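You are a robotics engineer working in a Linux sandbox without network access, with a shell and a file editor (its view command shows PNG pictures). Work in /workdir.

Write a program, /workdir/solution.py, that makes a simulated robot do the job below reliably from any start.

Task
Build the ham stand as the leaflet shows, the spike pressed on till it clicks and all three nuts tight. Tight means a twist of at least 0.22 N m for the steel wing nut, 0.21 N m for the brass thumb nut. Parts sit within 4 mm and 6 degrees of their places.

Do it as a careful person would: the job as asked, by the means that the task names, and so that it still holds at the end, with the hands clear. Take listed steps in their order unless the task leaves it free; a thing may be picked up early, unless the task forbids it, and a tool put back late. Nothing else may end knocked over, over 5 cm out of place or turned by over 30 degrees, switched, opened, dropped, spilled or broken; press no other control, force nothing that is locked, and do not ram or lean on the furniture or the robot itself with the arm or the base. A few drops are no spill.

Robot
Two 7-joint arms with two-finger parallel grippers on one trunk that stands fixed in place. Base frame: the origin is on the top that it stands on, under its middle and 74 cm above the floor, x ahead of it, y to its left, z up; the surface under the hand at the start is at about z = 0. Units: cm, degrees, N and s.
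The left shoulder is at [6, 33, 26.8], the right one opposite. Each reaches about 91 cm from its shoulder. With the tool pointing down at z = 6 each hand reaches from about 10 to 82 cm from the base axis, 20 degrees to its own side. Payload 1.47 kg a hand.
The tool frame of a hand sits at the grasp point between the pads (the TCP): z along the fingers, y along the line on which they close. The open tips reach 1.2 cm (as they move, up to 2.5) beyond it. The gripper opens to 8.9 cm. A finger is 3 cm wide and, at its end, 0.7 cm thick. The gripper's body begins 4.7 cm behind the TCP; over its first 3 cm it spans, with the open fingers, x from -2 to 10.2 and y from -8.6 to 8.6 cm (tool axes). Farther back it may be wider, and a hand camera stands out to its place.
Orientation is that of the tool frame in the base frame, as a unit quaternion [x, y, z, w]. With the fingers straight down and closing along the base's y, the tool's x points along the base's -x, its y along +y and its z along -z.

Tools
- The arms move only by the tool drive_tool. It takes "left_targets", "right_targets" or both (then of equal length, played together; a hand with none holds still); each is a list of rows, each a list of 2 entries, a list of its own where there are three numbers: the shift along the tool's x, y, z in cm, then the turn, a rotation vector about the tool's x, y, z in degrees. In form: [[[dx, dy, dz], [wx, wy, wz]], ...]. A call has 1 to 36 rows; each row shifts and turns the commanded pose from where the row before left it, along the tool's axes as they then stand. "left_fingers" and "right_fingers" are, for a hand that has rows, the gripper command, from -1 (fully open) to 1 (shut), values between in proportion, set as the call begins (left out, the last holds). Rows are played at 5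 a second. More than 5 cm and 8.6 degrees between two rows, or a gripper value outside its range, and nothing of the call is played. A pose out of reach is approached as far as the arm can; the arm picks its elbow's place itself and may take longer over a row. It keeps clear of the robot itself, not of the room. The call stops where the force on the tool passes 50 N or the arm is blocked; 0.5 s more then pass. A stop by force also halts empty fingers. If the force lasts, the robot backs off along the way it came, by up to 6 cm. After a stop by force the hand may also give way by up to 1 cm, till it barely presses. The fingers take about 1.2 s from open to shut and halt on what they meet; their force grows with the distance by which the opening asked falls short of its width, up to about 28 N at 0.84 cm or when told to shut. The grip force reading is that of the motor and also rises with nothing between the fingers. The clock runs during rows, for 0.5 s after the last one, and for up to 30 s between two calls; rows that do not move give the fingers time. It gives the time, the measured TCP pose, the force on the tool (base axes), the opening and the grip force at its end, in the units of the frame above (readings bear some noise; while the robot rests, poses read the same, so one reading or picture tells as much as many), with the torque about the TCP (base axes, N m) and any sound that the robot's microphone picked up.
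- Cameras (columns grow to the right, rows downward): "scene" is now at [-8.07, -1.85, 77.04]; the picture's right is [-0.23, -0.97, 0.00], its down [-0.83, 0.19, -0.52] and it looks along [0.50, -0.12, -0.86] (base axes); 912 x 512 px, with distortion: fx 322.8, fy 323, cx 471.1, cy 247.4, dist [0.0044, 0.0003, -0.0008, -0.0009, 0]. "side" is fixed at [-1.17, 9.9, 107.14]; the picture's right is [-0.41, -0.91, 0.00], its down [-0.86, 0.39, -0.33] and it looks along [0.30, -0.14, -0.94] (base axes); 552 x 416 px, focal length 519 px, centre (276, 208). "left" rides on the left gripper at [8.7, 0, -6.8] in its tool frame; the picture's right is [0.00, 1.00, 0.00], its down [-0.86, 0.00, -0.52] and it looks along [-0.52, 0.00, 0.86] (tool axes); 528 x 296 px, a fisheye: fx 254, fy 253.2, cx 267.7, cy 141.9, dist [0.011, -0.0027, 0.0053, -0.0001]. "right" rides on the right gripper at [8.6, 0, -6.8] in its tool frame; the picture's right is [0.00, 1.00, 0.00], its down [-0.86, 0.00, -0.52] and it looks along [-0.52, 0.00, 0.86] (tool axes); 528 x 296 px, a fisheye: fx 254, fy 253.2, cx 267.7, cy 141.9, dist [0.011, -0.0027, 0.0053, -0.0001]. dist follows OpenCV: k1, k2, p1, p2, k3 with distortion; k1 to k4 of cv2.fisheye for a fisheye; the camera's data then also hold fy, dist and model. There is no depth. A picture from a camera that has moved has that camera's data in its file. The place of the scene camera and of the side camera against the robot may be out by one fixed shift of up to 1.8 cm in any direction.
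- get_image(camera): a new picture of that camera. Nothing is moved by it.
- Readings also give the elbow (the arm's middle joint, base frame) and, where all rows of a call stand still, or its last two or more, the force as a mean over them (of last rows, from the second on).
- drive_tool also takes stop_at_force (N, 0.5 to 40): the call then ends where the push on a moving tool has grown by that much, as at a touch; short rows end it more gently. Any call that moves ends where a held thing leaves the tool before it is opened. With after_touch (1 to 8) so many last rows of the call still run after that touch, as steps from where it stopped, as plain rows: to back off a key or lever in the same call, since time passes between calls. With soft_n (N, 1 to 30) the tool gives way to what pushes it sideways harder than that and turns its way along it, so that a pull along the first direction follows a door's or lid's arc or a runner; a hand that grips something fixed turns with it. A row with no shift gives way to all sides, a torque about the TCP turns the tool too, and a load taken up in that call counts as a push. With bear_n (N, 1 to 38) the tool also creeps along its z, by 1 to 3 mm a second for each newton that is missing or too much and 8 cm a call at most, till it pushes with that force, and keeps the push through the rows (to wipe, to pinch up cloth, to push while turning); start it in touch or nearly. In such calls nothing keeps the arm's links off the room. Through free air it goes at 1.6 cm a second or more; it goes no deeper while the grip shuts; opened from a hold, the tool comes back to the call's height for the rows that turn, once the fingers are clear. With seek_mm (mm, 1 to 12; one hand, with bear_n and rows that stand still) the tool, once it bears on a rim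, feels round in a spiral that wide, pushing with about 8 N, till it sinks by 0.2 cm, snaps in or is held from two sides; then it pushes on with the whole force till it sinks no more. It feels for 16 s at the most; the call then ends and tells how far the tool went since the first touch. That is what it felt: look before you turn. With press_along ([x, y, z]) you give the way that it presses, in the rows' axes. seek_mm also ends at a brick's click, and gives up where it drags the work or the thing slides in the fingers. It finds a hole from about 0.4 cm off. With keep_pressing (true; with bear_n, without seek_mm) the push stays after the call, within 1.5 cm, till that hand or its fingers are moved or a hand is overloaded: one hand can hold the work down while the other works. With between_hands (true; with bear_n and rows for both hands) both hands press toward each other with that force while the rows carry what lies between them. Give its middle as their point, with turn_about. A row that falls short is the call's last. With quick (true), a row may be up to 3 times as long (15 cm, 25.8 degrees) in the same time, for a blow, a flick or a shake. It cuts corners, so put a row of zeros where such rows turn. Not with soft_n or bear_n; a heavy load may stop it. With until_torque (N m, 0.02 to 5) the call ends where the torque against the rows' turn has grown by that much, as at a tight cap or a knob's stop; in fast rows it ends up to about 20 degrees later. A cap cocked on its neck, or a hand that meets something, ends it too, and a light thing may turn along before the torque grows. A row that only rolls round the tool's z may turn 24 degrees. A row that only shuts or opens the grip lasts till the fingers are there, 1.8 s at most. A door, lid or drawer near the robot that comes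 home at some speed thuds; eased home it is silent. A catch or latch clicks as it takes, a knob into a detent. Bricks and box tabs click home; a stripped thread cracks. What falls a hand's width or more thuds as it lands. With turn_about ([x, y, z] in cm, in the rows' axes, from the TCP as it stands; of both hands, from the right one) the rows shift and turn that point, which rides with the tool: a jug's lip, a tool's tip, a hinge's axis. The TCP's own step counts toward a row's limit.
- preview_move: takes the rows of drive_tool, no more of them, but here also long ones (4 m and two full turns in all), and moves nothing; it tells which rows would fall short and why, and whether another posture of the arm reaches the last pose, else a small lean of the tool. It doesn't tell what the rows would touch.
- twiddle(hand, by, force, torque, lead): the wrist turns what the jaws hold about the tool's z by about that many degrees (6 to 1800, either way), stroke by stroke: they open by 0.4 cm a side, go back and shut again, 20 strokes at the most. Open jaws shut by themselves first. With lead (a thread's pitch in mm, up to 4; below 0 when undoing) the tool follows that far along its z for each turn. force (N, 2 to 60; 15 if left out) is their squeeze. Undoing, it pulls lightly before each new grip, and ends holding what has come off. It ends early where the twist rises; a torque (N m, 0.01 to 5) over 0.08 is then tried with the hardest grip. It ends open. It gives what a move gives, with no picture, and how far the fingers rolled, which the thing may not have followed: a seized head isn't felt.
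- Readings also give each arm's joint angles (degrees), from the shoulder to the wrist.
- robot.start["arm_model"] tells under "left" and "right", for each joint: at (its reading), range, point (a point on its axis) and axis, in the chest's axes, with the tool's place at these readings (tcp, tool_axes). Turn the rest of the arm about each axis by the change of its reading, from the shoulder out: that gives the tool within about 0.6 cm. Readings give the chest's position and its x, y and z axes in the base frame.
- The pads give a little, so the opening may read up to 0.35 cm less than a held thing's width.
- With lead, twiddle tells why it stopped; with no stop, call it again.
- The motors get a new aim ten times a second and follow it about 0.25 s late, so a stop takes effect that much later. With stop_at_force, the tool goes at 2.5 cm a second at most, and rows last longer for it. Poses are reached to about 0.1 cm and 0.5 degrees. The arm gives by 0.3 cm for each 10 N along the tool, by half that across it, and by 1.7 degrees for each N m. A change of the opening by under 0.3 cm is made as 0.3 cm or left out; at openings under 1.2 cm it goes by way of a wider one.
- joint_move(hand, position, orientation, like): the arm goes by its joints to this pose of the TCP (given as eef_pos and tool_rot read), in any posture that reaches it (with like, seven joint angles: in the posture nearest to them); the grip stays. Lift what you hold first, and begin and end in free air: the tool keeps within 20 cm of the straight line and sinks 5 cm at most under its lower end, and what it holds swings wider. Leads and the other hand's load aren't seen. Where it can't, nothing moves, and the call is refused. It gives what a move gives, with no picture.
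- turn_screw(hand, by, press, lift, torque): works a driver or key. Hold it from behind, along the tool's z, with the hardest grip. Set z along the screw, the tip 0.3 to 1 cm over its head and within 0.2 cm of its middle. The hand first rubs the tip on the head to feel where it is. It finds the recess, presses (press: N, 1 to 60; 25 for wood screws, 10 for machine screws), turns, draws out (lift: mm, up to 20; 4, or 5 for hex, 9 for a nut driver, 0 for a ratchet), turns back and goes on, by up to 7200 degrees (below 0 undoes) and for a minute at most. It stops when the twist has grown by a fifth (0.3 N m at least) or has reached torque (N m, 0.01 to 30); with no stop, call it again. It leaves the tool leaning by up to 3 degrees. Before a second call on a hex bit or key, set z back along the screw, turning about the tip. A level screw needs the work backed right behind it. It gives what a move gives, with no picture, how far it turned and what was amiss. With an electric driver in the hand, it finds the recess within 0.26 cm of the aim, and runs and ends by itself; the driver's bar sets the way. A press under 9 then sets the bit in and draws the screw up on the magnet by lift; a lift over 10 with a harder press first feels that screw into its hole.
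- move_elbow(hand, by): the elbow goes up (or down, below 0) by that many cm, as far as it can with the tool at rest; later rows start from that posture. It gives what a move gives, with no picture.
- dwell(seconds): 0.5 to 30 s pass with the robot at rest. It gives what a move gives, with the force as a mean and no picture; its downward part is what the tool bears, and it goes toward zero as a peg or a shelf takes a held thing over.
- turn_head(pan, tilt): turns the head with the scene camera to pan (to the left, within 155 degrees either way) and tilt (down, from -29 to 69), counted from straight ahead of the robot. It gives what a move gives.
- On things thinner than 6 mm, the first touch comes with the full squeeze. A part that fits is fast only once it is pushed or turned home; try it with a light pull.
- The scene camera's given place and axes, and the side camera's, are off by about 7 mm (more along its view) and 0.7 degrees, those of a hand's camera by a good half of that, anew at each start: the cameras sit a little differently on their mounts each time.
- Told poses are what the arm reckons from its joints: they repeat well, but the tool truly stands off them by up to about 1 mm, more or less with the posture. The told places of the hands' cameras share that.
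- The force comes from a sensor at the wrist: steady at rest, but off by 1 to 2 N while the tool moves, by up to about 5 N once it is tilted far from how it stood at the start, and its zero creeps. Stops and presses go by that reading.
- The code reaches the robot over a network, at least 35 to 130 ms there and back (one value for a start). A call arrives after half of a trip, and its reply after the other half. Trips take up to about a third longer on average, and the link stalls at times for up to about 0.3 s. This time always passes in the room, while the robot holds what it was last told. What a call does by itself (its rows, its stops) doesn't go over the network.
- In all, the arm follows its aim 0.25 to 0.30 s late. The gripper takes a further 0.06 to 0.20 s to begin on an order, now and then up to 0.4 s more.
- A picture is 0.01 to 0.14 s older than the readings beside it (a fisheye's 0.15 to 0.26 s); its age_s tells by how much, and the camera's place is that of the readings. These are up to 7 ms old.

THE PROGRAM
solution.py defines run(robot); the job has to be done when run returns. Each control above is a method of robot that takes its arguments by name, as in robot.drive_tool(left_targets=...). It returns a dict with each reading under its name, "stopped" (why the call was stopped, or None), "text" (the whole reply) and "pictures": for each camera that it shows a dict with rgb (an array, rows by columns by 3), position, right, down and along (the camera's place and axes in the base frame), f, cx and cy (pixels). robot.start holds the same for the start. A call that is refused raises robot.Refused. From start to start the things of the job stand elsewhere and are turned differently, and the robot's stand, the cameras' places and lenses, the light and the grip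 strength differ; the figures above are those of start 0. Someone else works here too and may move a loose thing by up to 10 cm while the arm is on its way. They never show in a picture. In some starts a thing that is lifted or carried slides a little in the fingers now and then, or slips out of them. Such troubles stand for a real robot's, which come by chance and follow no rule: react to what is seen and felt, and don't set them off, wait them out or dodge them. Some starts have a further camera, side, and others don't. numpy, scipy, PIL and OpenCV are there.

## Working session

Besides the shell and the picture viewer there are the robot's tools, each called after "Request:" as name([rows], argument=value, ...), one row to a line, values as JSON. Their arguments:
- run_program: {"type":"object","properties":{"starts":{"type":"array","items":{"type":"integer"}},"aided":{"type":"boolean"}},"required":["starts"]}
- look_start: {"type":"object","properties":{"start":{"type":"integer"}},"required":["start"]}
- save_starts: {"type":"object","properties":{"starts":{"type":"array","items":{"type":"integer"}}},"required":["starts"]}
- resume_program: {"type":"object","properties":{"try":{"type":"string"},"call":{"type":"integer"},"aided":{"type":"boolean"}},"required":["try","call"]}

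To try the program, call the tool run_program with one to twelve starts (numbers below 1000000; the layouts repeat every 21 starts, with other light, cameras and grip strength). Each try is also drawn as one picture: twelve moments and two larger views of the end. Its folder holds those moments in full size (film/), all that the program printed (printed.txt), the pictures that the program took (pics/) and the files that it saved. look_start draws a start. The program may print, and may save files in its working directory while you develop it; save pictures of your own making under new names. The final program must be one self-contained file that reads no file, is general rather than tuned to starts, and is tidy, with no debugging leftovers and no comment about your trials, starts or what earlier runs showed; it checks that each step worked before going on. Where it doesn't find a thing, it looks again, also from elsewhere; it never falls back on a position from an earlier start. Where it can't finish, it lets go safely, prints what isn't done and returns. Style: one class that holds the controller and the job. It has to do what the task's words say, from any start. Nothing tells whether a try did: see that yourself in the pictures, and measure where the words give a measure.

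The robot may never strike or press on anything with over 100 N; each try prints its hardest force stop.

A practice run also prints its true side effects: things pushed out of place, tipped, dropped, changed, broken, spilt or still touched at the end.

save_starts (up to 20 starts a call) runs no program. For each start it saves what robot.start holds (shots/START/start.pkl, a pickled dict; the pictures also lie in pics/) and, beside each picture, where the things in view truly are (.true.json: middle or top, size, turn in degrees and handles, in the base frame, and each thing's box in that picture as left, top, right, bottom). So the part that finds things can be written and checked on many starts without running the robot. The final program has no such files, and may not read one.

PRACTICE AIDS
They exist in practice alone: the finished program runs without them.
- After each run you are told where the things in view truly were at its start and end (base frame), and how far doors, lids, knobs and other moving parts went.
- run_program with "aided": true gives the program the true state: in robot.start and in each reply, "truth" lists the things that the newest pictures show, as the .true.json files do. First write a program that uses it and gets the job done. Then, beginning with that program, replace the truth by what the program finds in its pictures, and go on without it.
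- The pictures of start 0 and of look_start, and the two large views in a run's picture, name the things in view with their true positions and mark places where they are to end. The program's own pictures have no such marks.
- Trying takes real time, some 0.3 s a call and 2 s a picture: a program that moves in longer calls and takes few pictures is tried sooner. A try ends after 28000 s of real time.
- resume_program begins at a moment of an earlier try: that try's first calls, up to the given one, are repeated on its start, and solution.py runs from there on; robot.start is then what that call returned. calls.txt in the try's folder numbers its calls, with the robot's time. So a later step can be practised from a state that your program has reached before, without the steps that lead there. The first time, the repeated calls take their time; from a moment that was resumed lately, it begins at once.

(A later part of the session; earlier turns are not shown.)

View /workdir/tmp/m0.jpg

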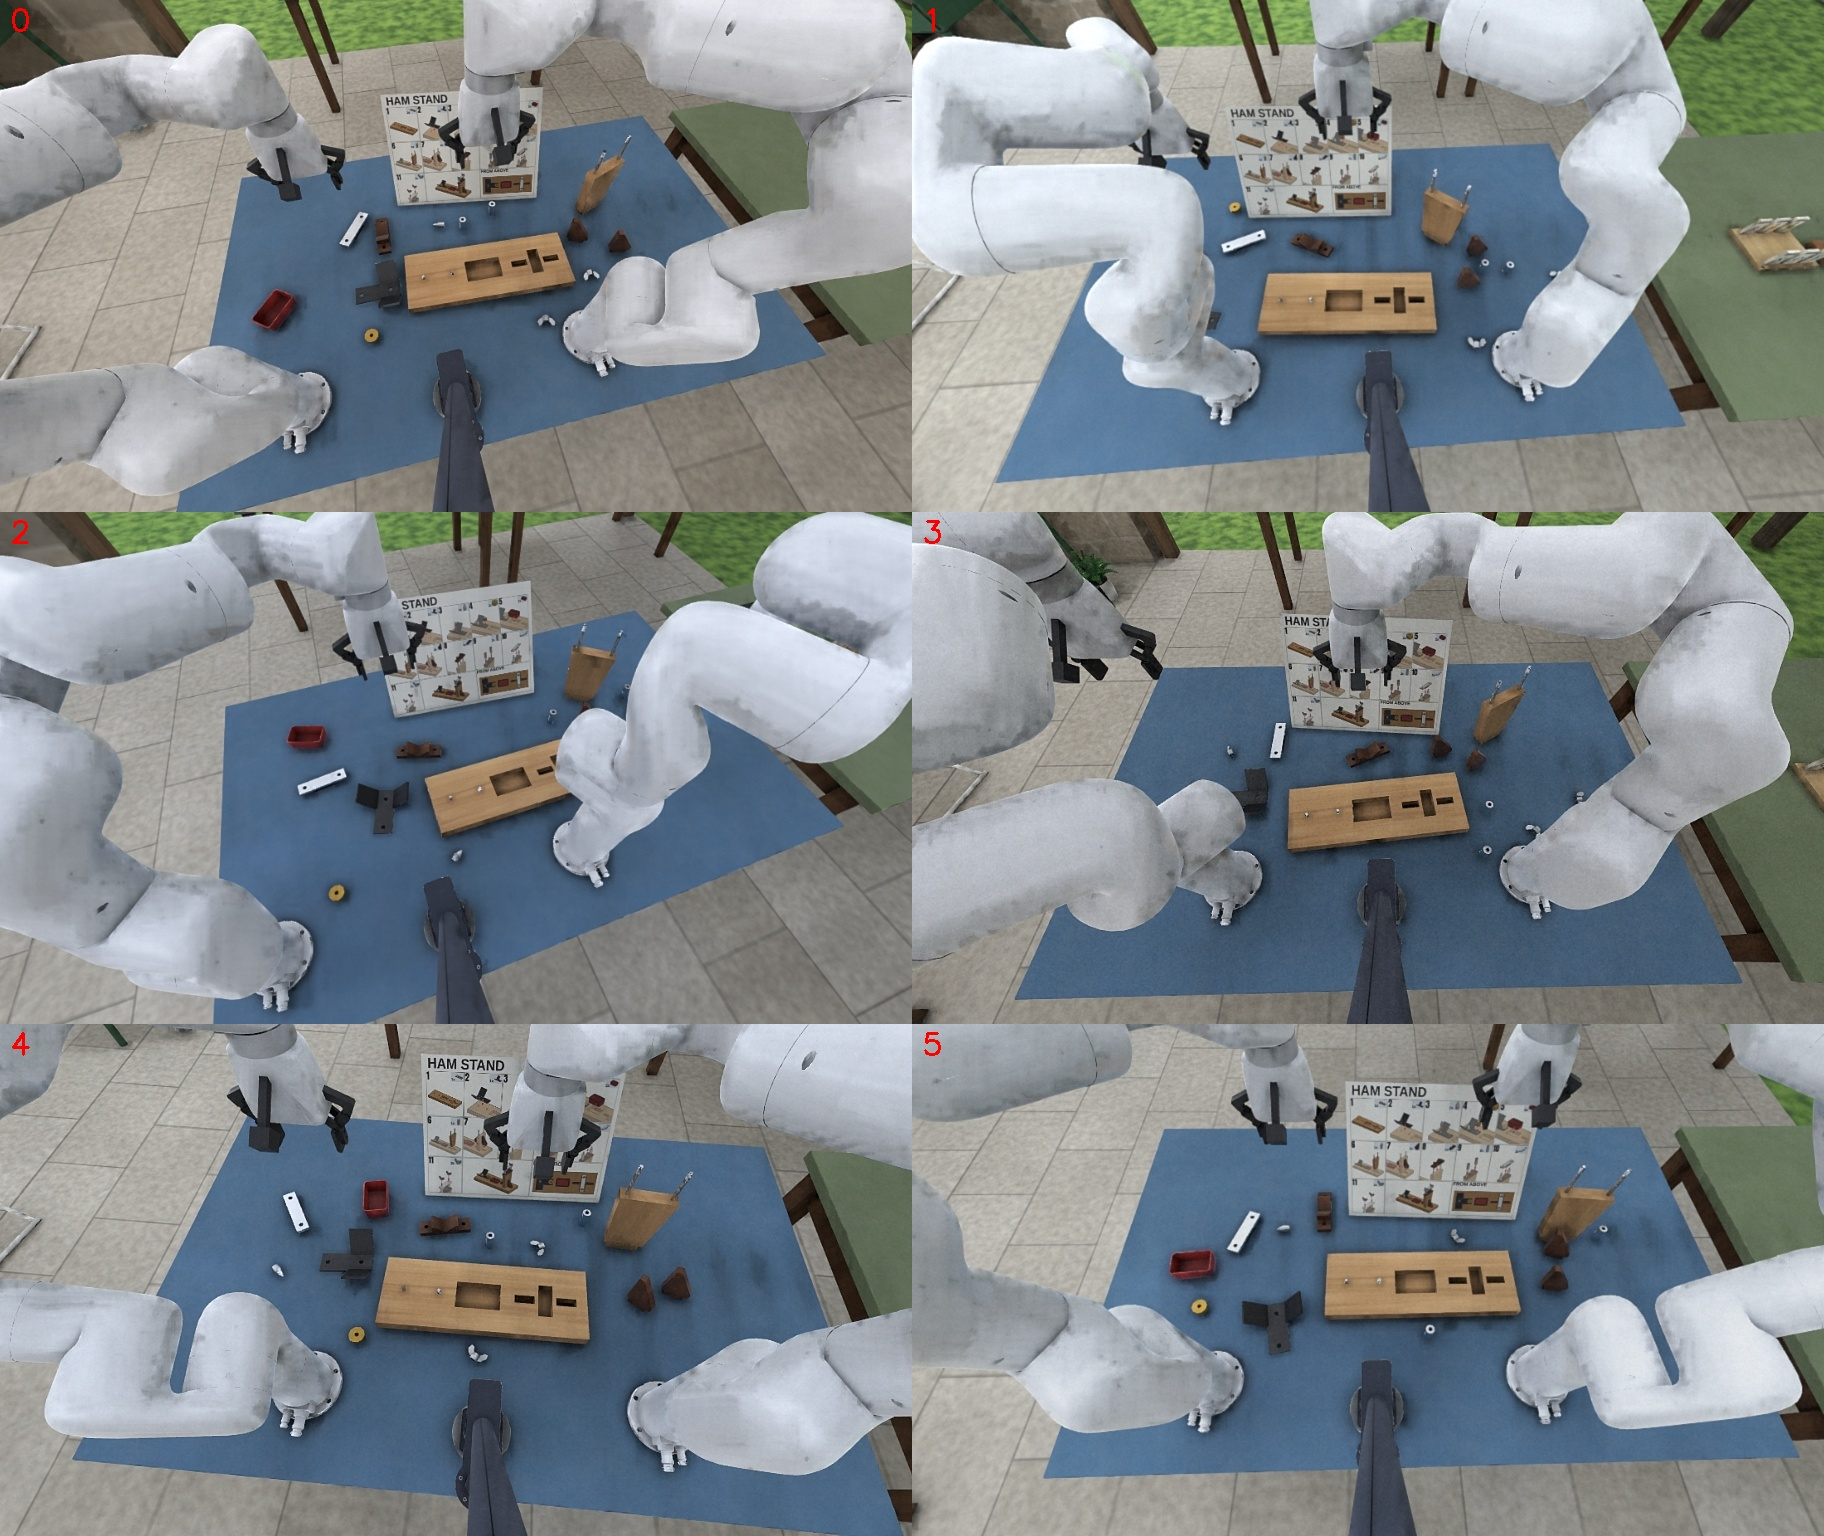

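View /workdir/tmp/m6.jpg

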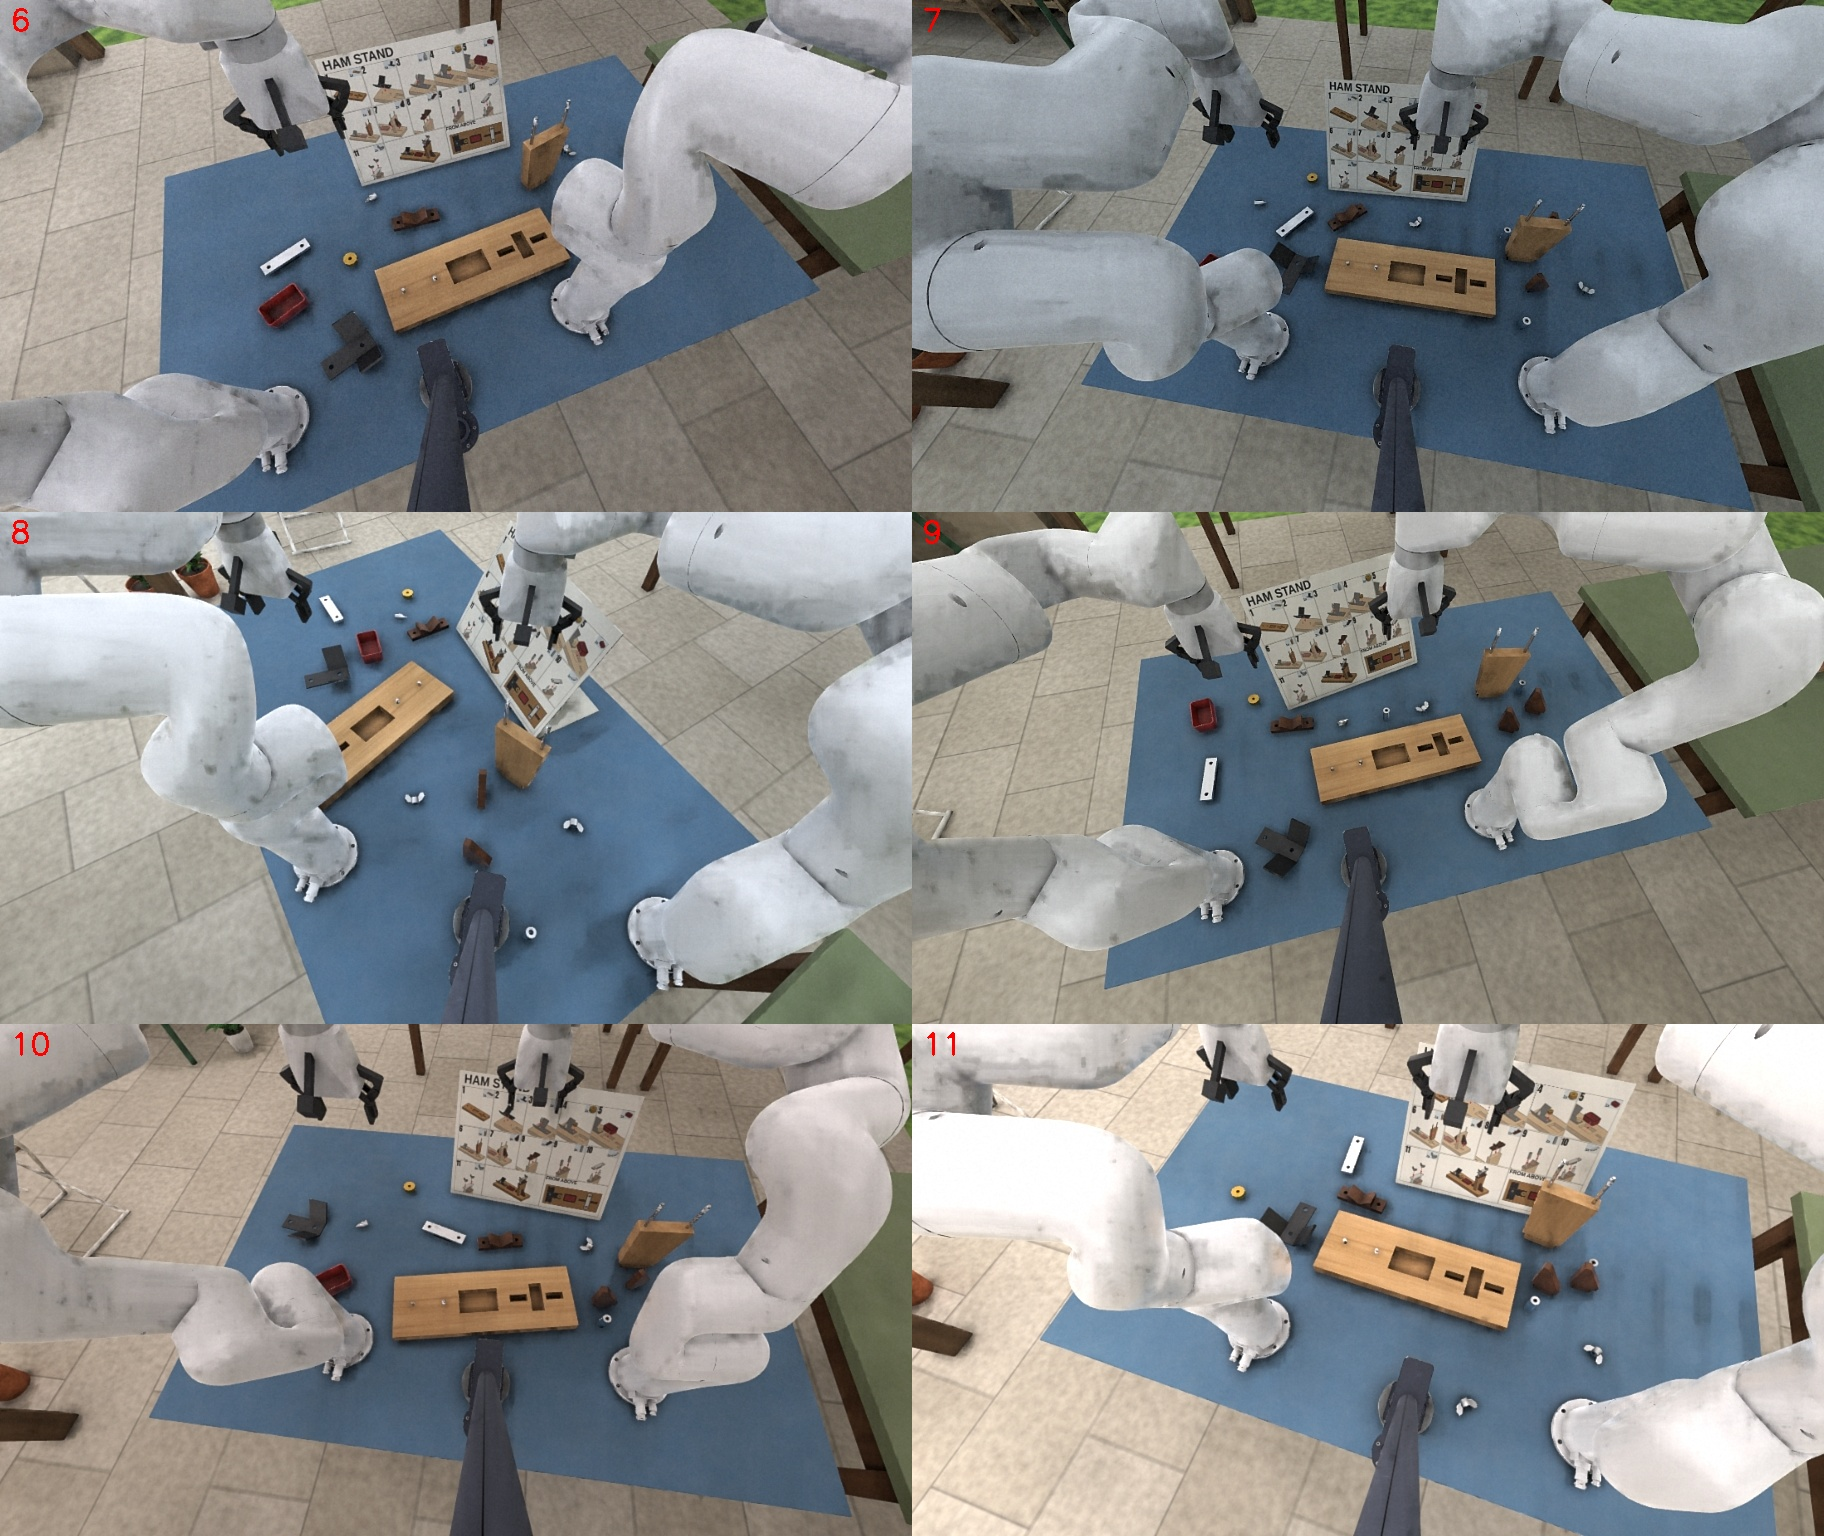

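View /workdir/tmp/m12.jpg

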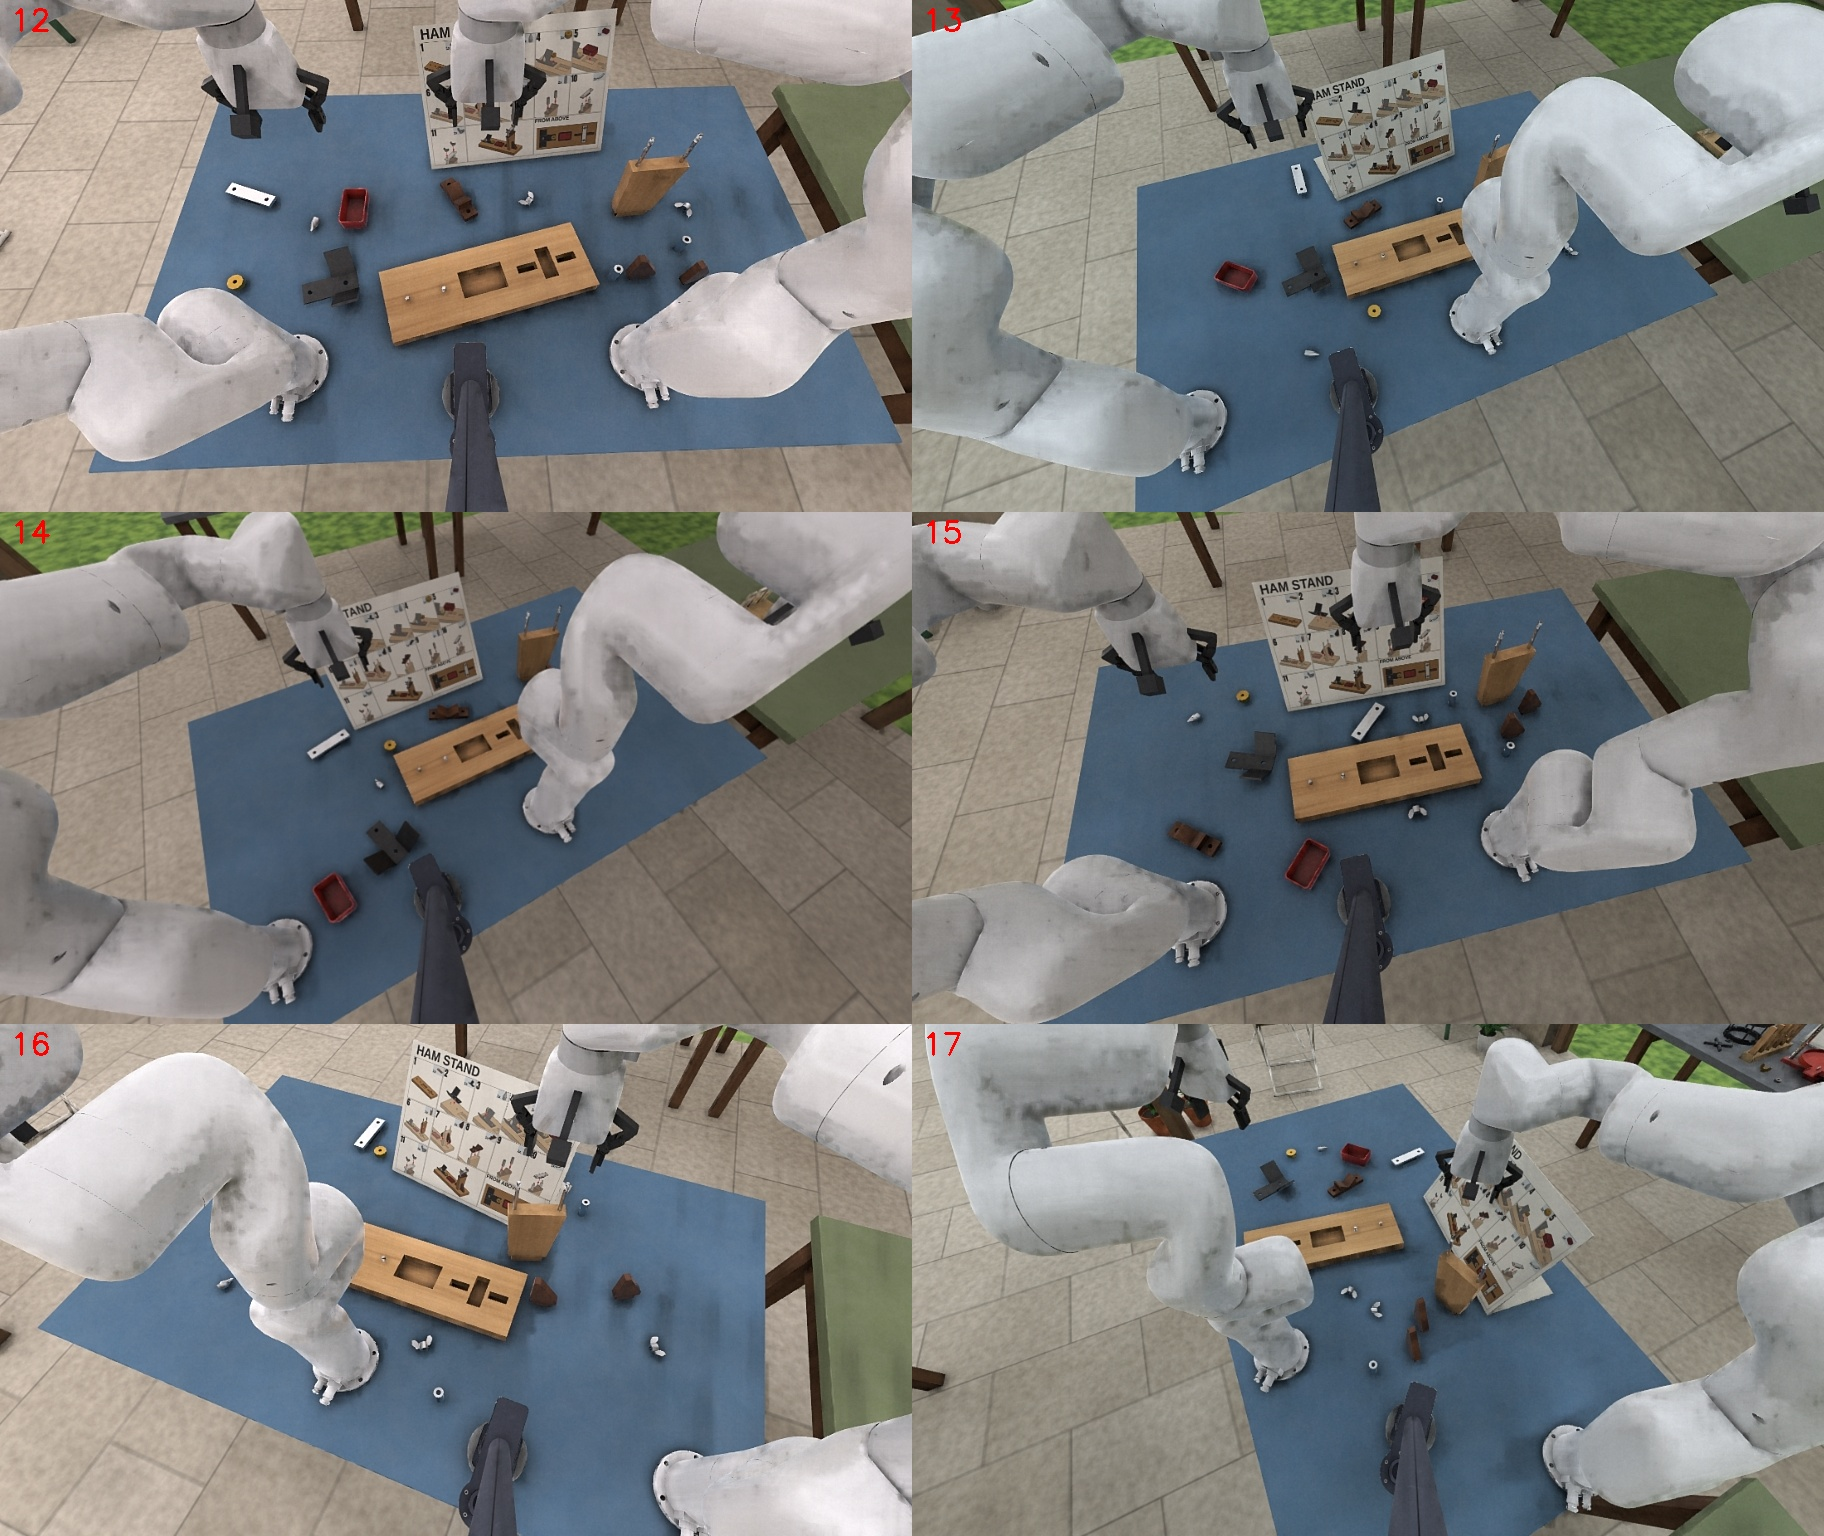

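```bash
cd /workdir; mkdir -p dev; cat > dev/base.py <<'EOF'
import numpy as np, cv2, pickle, time
from scipy.spatial.transform import Rotation as Rot
np.set_printoptions(precision=3, suppress=True, linewidth=160)
def Rz(a): return Rot.from_euler('z',a,degrees=True).as_matrix()
def Ry(a): return Rot.from_euler('y',a,degrees=True).as_matrix()
def Rx(a): return Rot.from_euler('x',a,degrees=True).as_matrix()
DOWN=np.diag([-1.,1,-1])
class B:
    def __init__(s,robot):
        s.r=robot; s.last=robot.start; s.n=0; s.log=[]
    def pose(s,h):
        return np.array(s.last[h+'_eef_pos'],float), Rot.from_quat(s.last[h+'_tool_rot']).as_matrix()
    def rows(s,p0,R0,p1,R1,step=4.0,ang=8.0):
        w=Rot.from_matrix(R0.T@R1).as_rotvec()
        n=int(max(1,np.ceil(np.linalg.norm(p1-p0)/step),np.ceil(np.degrees(np.linalg.norm(w))/ang)))
        out=[];R=R0
        for i in range(n):
            out.append([(R.T@(p1-p0)/n).tolist(),np.degrees(w/n).tolist()]); R=R@Rot.from_rotvec(w/n).as_matrix()
        return out
    def go(s,h,p,R=None,fingers=None,step=4.0,ang=8.0,show=False,**kw):
        p0,R0=s.pose(h); R=R0 if R is None else R
        rows=s.rows(p0,R0,np.array(p,float),R,step,ang)
        while rows:
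            a={h+'_targets':rows[:36]}; rows=rows[36:]
            if fingers is not None: a[h+'_fingers']=fingers
            s.last=s.r.drive_tool(**a,**kw)
            if s.last['stopped']: print('STOP',s.last['stopped']); break
        q,Q=s.pose(h)
        print(h,'goal',np.array(p,float),'err',q-p,np.degrees(Rot.from_matrix(R.T@Q).as_rotvec()),'F',s.last[h+'_ft_force'],'w',s.last[h+'_width'],s.last[h+'_joint angles'],'t',s.last['time'])
        if show: print(s.last['text'],list(s.last['pictures']))
        return s.last
    def snap(s,cam,name):
        s.last2=s.r.get_image(camera=cam); p=s.last2['pictures'][cam]
        pickle.dump((p,{k:v for k,v in s.last2.items() if k!='pictures'}),open(name+'.pkl','wb'))
        cv2.imwrite(name+'.png',p['rgb'][:,:,::-1]); return p
    def camat(s,h,target,dist,R,**kw):
        c=np.array([8.65,0,-6.8]); al=np.array([-0.516,0,0.857])
        return s.go(h,np.array(target)-R@(c+al*dist),R,**kw)
EOF
cat > dev/e1.py <<'EOF'
def run(robot):
    b=B(robot)
    print([m for m in dir(robot) if not m.startswith('_')])
    b.go('right',[36,-14,36],show=True)
    print(robot.get_image(camera='right').keys())
    R=Rz(-8)@Ry(-25)@DOWN
    n=Rz(-8)@np.array([1,0,0]); l=Rz(-8)@np.array([0,1,0])
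    c=np.array([61.8,-14.9,13.3])
    up=Rz(-8)@np.array([np.sin(np.radians(32)),0,np.cos(np.radians(32))])
    b.camat('right',c,30,R); b.snap('right','leaf_all')
    k=0
    for v in (8,0,-8):
        for u in ((13,0,-13) if v else (-13,0,13)):
            b.camat('right',c+up*v+l*u,19,R); b.snap('right',f'leaf{k}'); k+=1
EOF
cat dev/base.py dev/e1.py > solution.py
```

```text
(no output)
```

Request:
run_program(starts=[0], aided=true)

```text
start 0: the program ran to its end; ended at 17 s after 22 calls; force stops 0; side effects: none; picture: runs/003_start0/film.png
truly, at the start (base frame, cm): ham stand board middle [27.6, -13.5, 2.2], turned -93.0 degrees; wooden upright middle [42.4, -47.9, 12.2], turned 22.0 degrees; dark brace middle [32.4, -40.3, 4.6], turned -115.0 degrees; steel spacer middle [43.2, -10.1, 2.2], turned -20.0 degrees; dark brace middle [26.6, -50.1, 4.6], turned -101.0 degrees; steel spacer middle [46.7, -19.5, 2.2], turned -93.0 degrees; hoof saddle middle [45.3, 12.4, 1.5], turned -90.0 degrees; clamp bar middle [49.0, 20.0, 0.8], turned 59.0 degrees; red drip cup middle [28.4, 39.4, 1.7], turned 144.0 degrees; black cradle middle [28.5, 15.1, 2.3], turned 90.0 degrees; steel wing nut middle [20.8, -39.6, 0.9], turned -94.0 degrees; steel wing nut middle [11.7, -24.1, 0.9], turned -103.0 degrees; brass thumb nut middle [17.1, 17.1, 0.9], turned -95.0 degrees; blunt spike middle [45.5, -3.5, 0.8], turned 79.0 degrees; leaflet middle [61.8, -14.9, 13.3], turned -98.0 degrees
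truly, at the end (base frame, cm): ham stand board middle [27.6, -13.5, 2.2], turned -93.0 degrees; wooden upright middle [42.4, -47.9, 12.2], turned 22.0 degrees; dark brace middle [32.4, -40.3, 4.6], turned -115.0 degrees; steel spacer middle [43.2, -10.1, 2.2], turned -20.0 degrees; dark brace middle [26.6, -50.1, 4.6], turned -101.0 degrees; steel spacer middle [46.7, -19.5, 2.2], turned -93.0 degrees; hoof saddle middle [45.3, 12.4, 1.5], turned -90.0 degrees; clamp bar middle [49.0, 20.0, 0.8], turned 59.0 degrees; red drip cup middle [28.4, 39.4, 1.7], turned 144.0 degrees; black cradle middle [28.5, 15.1, 2.3], turned 90.0 degrees; steel wing nut middle [20.8, -39.6, 0.9], turned -94.0 degrees; steel wing nut middle [11.7, -24.1, 0.9], turned -103.0 degrees; brass thumb nut middle [17.1, 17.1, 0.9], turned -95.0 degrees; blunt spike middle [45.5, -3.5, 0.8], turned 79.0 degrees; leaflet middle [61.8, -14.9, 13.3], turned -98.0 degrees
ime: 0.8
left_eef_pos: [41.5, 20.55, 27.55]
left_tool_rot: [0.0, 1.0, 0.0, -0.001]
left_ft_force: [0.0, 0.0, 0.0]
left_wrist_torque: [0.01, 0.0, 0.0]
left_width: 8.89
left_grip_force: 0.0
left_joint angles: [37.9, -20.4, -16.2, 128.6, -5.9, 71.2, -155.4]
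left_elbow: [2.49, 37.5, 56.0]
right_eef_pos: [35.97, -13.98, 36.03]
right_tool_rot: [0.0, 1.0, 0.001, 0.001]
right_ft_force: [-0.3, -0.1, -0.2]
right_wrist_torque: [0.0, -0.04, 0.0]
right_width: 8.89
right_grip_force: 0.0
right_joint angles: [61.3, -25.9, -21.9, 118.0, -9.4, 86.2, -138.0]
right_elbow: [3.69, -41.29, 55.3]
right joints allow a turn about the tool's z of: [360.0, -100.0]
chest position: [0.01, 0.0, 26.78]
chest axes: [[1.0, 0.0, 0.0], [0.0, 1.0, 0.0], [0.0, 0.0, 1.0]]
head pan, tilt: [-13.1, 58.9] []
dict_keys(['stopped', 'text', 'taken', 'truth', 'pictures'])
right goal [ 47.756 -12.926  27.552] err [ 0.034 -0.094 -0.062] [0.511 0.436 0.1  ] F [0.2, 0.0, 0.0] w 8.89 [53.6, -16.7, -20.3, 131.7, -29.8, 49.0, -121.8] t 2.2
right goal [62.803 -1.913 28.191] err [-0.063  0.083  0.089] [-0.158 -0.113 -0.095] F [0.1, -0.1, -0.5] w 8.89 [50.3, 20.1, -20.2, 90.8, -11.7, 51.3, -133.9] t 4.1
right goal [ 60.994 -14.787  28.191] err [ 0.036  0.077 -0.021] [-0.148 -0.359  0.028] F [0.3, 0.0, -0.1] w 8.89 [43.9, 4.6, -22.7, 111.1, -15.0, 43.2, -141.5] t 6.3
right goal [ 59.184 -27.66   28.191] err [-0.034  0.05   0.049] [-0.358  0.238 -0.05 ] F [-0.2, 0.1, -0.1] w 8.89 [36.5, -6.1, -28.1, 122.6, -14.3, 39.5, -155.2] t 7.8
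right goal [ 54.986 -27.07   21.407] err [ 0.064 -0.16  -0.037] [ 0.088  0.207 -0.149] F [0.1, -0.2, -0.2] w 8.89 [39.5, -9.2, -31.1, 136.6, -23.8, 29.3, -145.8] t 9.8
right goal [ 56.796 -14.197  21.407] err [ 0.084  0.047 -0.027] [ 0.226 -0.133  0.054] F [0.2, -0.1, -0.2] w 8.89 [45.0, 2.2, -21.6, 124.7, -22.6, 33.6, -131.6] t 11.4
right goal [58.605 -1.323 21.407] err [0.055 0.003 0.143] [ 0.228 -0.157  0.062] F [0.3, -0.2, 0.6] w 8.89 [51.9, 17.2, -18.1, 105.1, -18.3, 41.5, -124.4] t 12.9
right goal [54.407 -0.733 14.622] err [-0.047 -0.027 -0.122] [-0.235 -0.349  0.165] F [0.1, -0.3, -0.2] w 8.89 [54.9, 17.5, -18.2, 116.7, -24.8, 31.0, -114.0] t 14.2
right goal [ 52.598 -13.607  14.622] err [-0.038  0.117  0.008] [-0.471  0.27  -0.033] F [0.1, 0.0, -0.2] w 8.89 [47.0, 3.0, -22.4, 135.6, -30.6, 23.3, -121.0] t 15.6
right goal [ 50.788 -26.48   14.622] err [-0.038 -0.02   0.118] [ 0.077  0.453 -0.272] F [0.1, -0.3, -0.3] w 8.89 [41.5, -8.8, -34.4, 147.8, -36.2, 18.8, -133.5] t 17.1
```

```bash
cd /workdir; ls -R runs | head -80; cat runs/003_start0/calls.txt | head; python3 -c "
import cv2,numpy as np
d='runs/003_start0/'
ims=[cv2.resize(cv2.imread(d+f'leaf{k}.png')[::-1,::-1],None,fx=1.8,fy=1.8,interpolation=cv2.INTER_CUBIC) for k in range(9)]
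cv2.imwrite('tmp/a.png',np.vstack([np.hstack([ims[0],ims[1]]),np.hstack([ims[2],ims[5]]),np.hstack([ims[4],ims[3]])]))
cv2.imwrite('tmp/b.png',np.vstack([np.hstack([ims[6],ims[7]]),np.hstack([ims[8],cv2.resize(cv2.imread(d+f'leaf_all.png')[::-1,::-1],None,fx=1.8,fy=1.8,interpolation=cv2.INTER_CUBIC)])]))
"
```

```text
runs:
003_start0

runs/003_start0:
calls.txt
film
film.png
leaf0.pkl
leaf0.png
leaf1.pkl
leaf1.png
leaf2.pkl
leaf2.png
leaf3.pkl
leaf3.png
leaf4.pkl
leaf4.png
leaf5.pkl
leaf5.png
leaf6.pkl
leaf6.png
leaf7.pkl
leaf7.png
leaf8.pkl
leaf8.png
leaf_all.pkl
leaf_all.png
pics
printed.txt
solution.py

runs/003_start0/film:
00_0s.png
01_0s.png
02_6s.png
03_6s.png
04_6s.png
05_11s.png
06_11s.png
07_17s.png
08_17s.png
09_17s.png
10_17s.png
11_17s.png

runs/003_start0/pics:
000_left.json
000_left.png
000_right.json
000_right.png
000_scene.json
000_scene.png
000_side.json
000_side.png
002_right.json
002_right.png
004_right.json
004_right.png
006_right.json
006_right.png
009_right.json
009_right.png
011_right.json
011_right.png
013_right.json
013_right.png
016_right.json
016_right.png
018_right.json
018_right.png
020_right.json
020_right.png
022_right.json
022_right.png
025_right.json
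025_right.png
1 0.8 s drive_tool
2 0.9 s get_image
3 2.2 s drive_tool
4 2.3 s get_image
5 4.1 s drive_tool
6 4.1 s get_image
7 6.3 s drive_tool
8 6.4 s get_image
9 7.8 s drive_tool
10 7.8 s get_image
```

View /workdir/tmp/a.png

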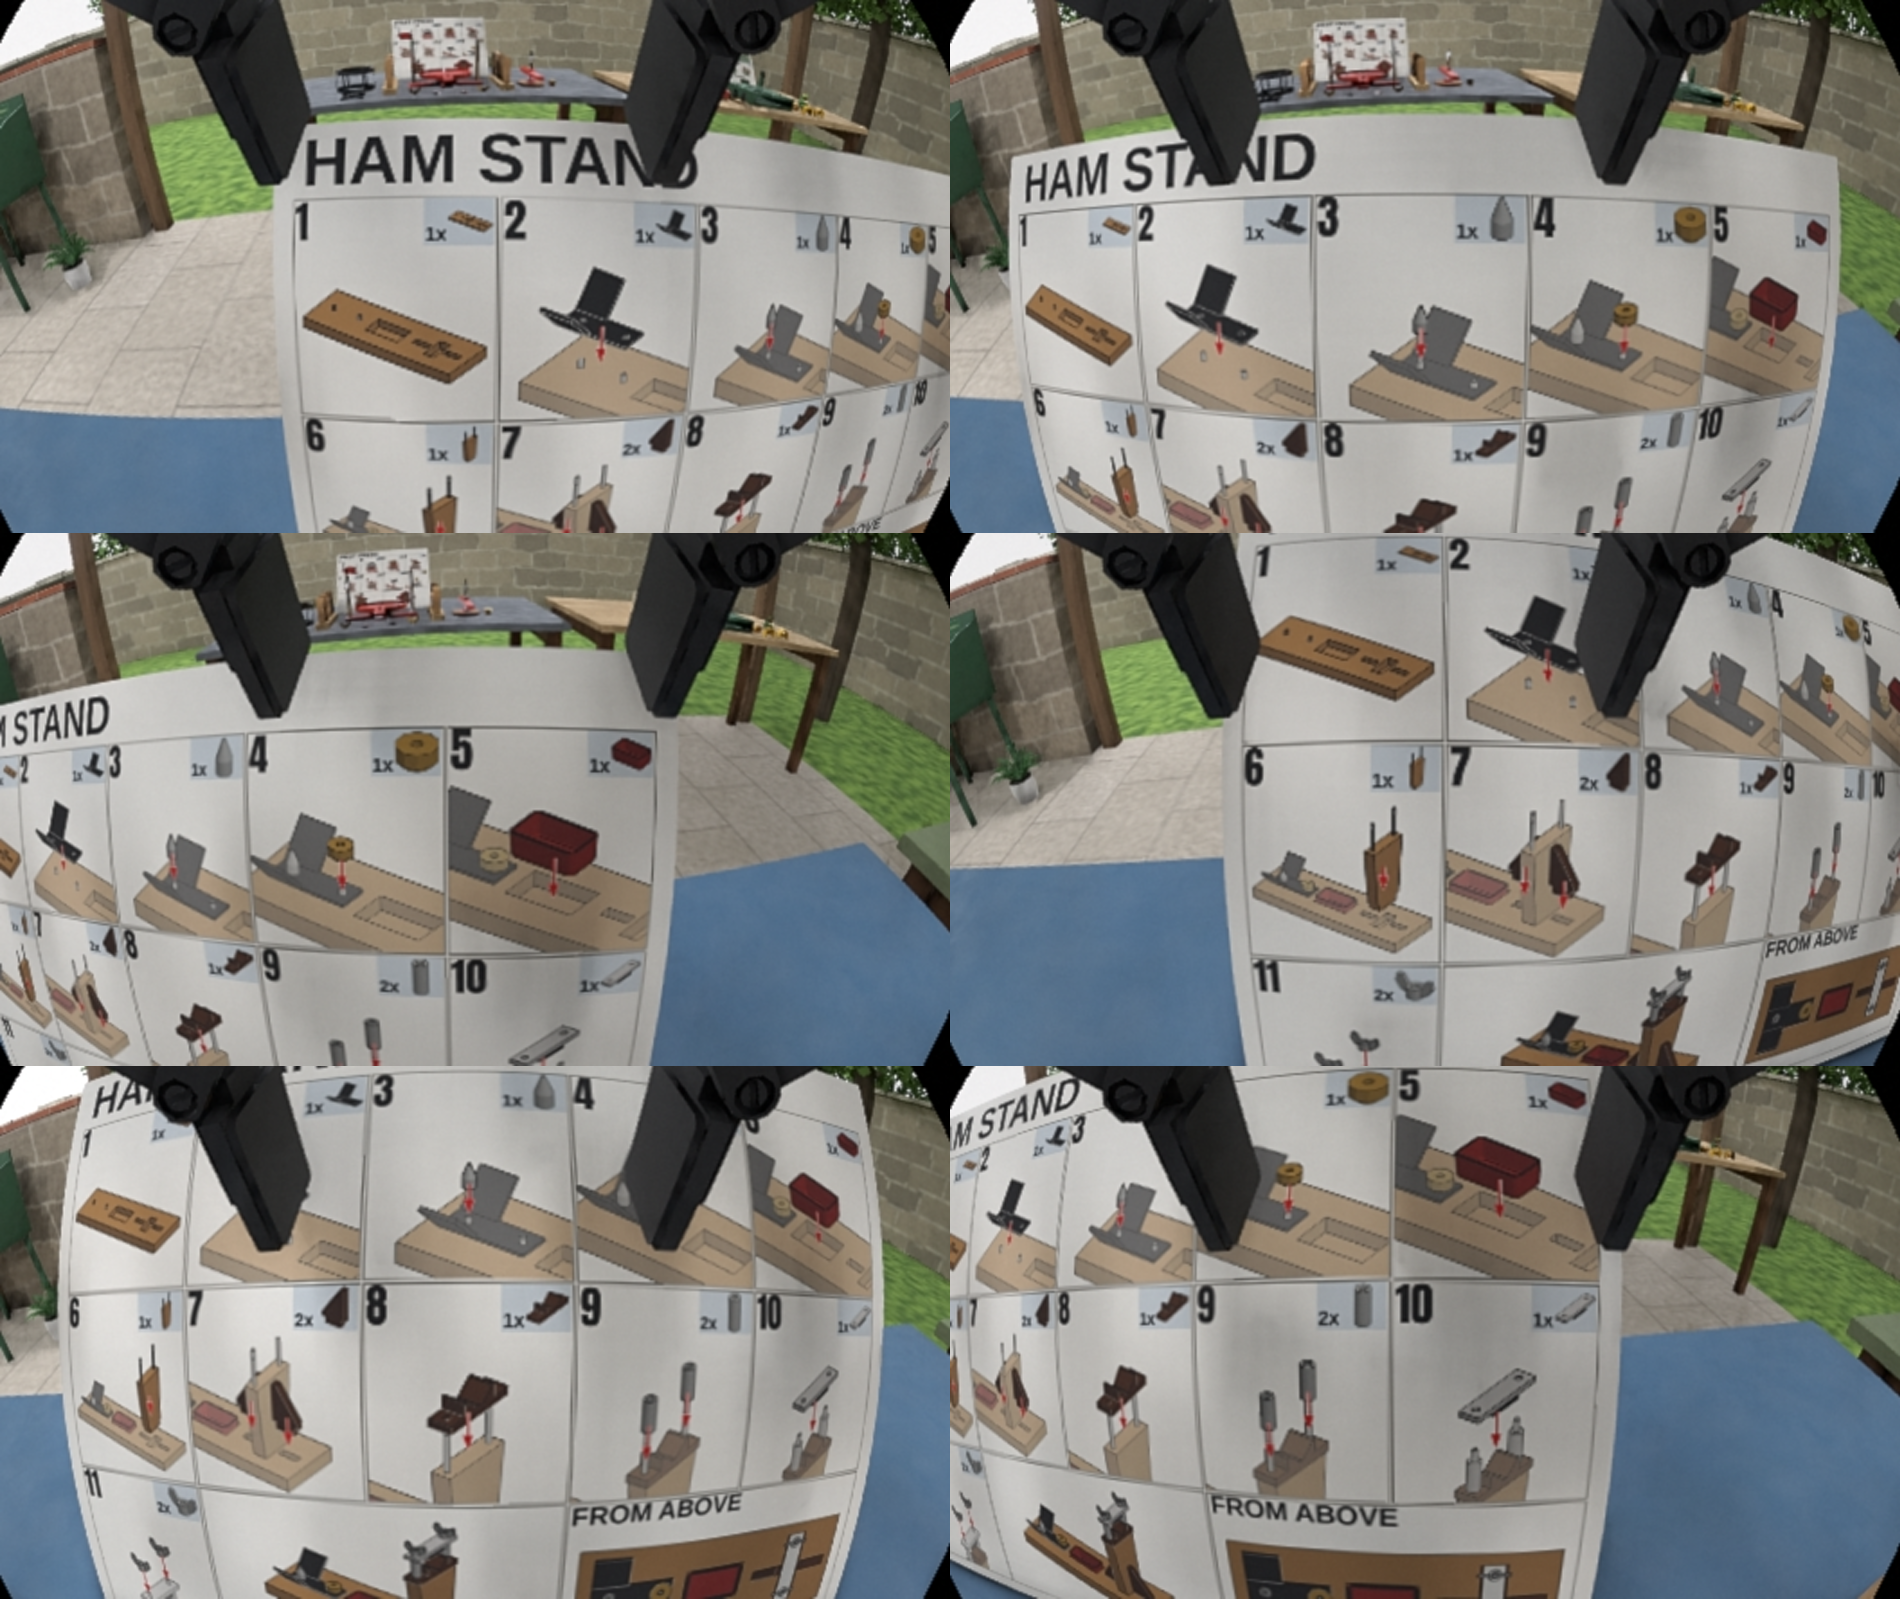

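View /workdir/tmp/b.png

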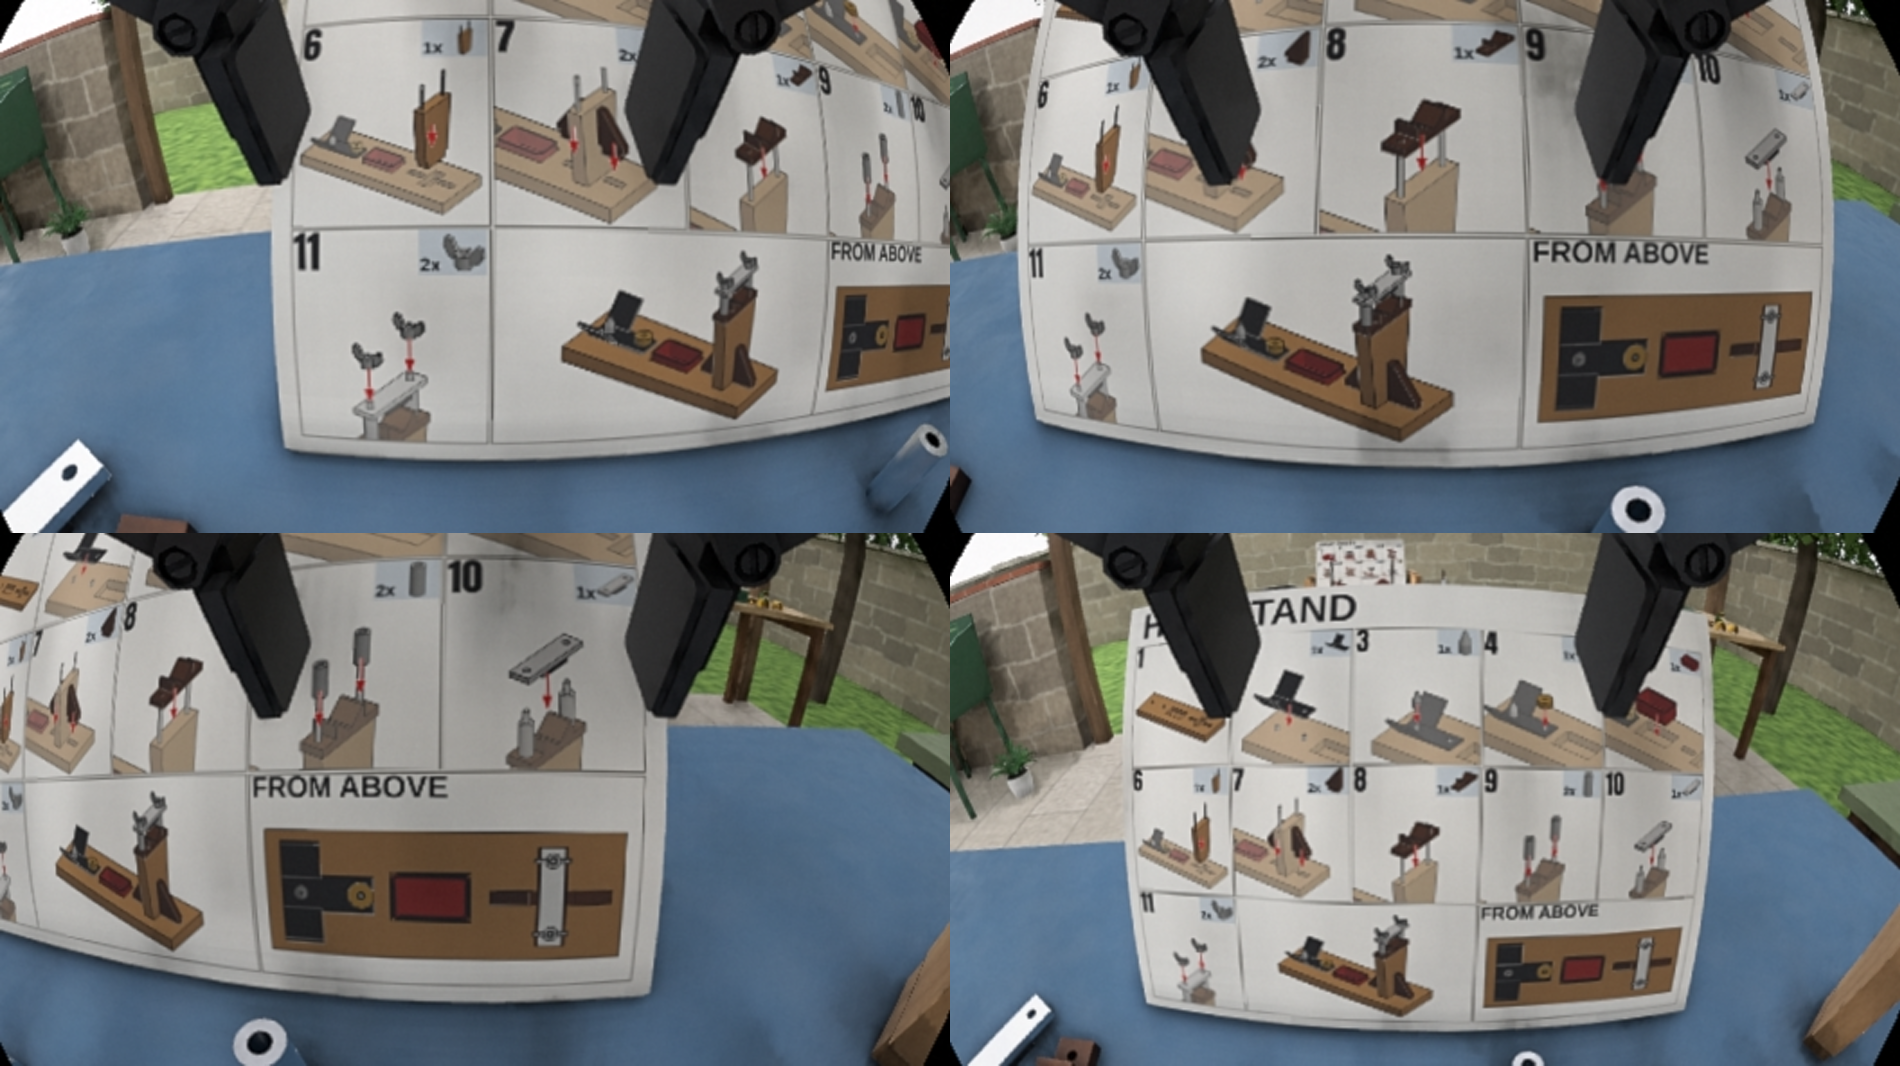

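```bash
cd /workdir; cat > dev/e2.py <<'EOF'
def run(robot):
    b=B(robot)
    T={}
    for t in robot.start['truth'] if isinstance(robot.start['truth'],list) else robot.start['truth']['things']:
        print(t); T.setdefault(t['name'],[]).append(t)
    def views(h,name,c,lst):
        for k,(yaw,pitch,d) in enumerate(lst):
            R=Rz(yaw)@Ry(pitch)@DOWN
            b.camat(h,c,d,R); b.snap(h,f'{name}{k}')
    b.go('right',[36,-25,32])
    L=[(0,31,20),(0,0,19),(-60,0,19),(60,0,19),(-60,-25,19),(0,-25,19)]
    views('left','cradle',[28.5,15.1,2],L)
    views('left','brass',[17.1,17.1,1],[(-60,31,17),(-60,0,16),(-60,-15,16)])
    views('left','cup',[28.4,39.4,2],[(-36,31,18),(-36,0,18),(30,0,18)])
    views('left','saddle',[45.3,12.4,2],[(0,31,19),(0,0,18),(-90,0,18),(-90,-25,18)])
    views('left','bar',[49,20,1],[(-31,31,19),(-31,0,18),(-121,0,18),(-121,-25,18)])
    views('left','studs',[28.3,0,3],[(-3,31,19),(-3,0,17),(-3,-25,17)])
    b.go('left',[30,0,25],DOWN)
    views('left','spike',[45.5,-3.5,1],[(-11,31,16),(-11,0,15)])
    b.go('left',[35,20,25],DOWN)
    b.go('left',[40,35,30],DOWN)
    views('right','board',[27.6,-13.5,3],[(-3,31,32),(-3,0,30)])
    views('right','recess',[27.6,-13.5,3],[(-3,31,18),(-3,0,18),(60,0,18)])
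    views('right','slots',[27,-26,3],[(-3,31,19),(-3,0,19),(60,0,19)])
    b.go('right',[30,-25,25],DOWN)
    views('right','wing',[11.7,-24.1,1],[(80,31,16),(80,0,15),(120,0,15)])
    b.go('right',[25,-25,25],DOWN)
    views('right','spacer',[43.2,-10.1,3],[(0,31,17),(0,0,17)])
    b.go('right',[30,-25,30],DOWN)
    views('right','brace',[26.6,-50.1,5],[(-11,31,21),(-11,0,21),(-11,-20,21),(-90,0,21)])
    b.go('right',[28,-45,36],DOWN)
    views('right','upr',[42.4,-47.9,20],[(22,31,22),(22,0,24),(22,-35,24)])
    views('right','uprl',[42.4,-47.9,12],[(22,-30,32)])
EOF
cat dev/base.py dev/e2.py > solution.py
```

```text
(no output)
```

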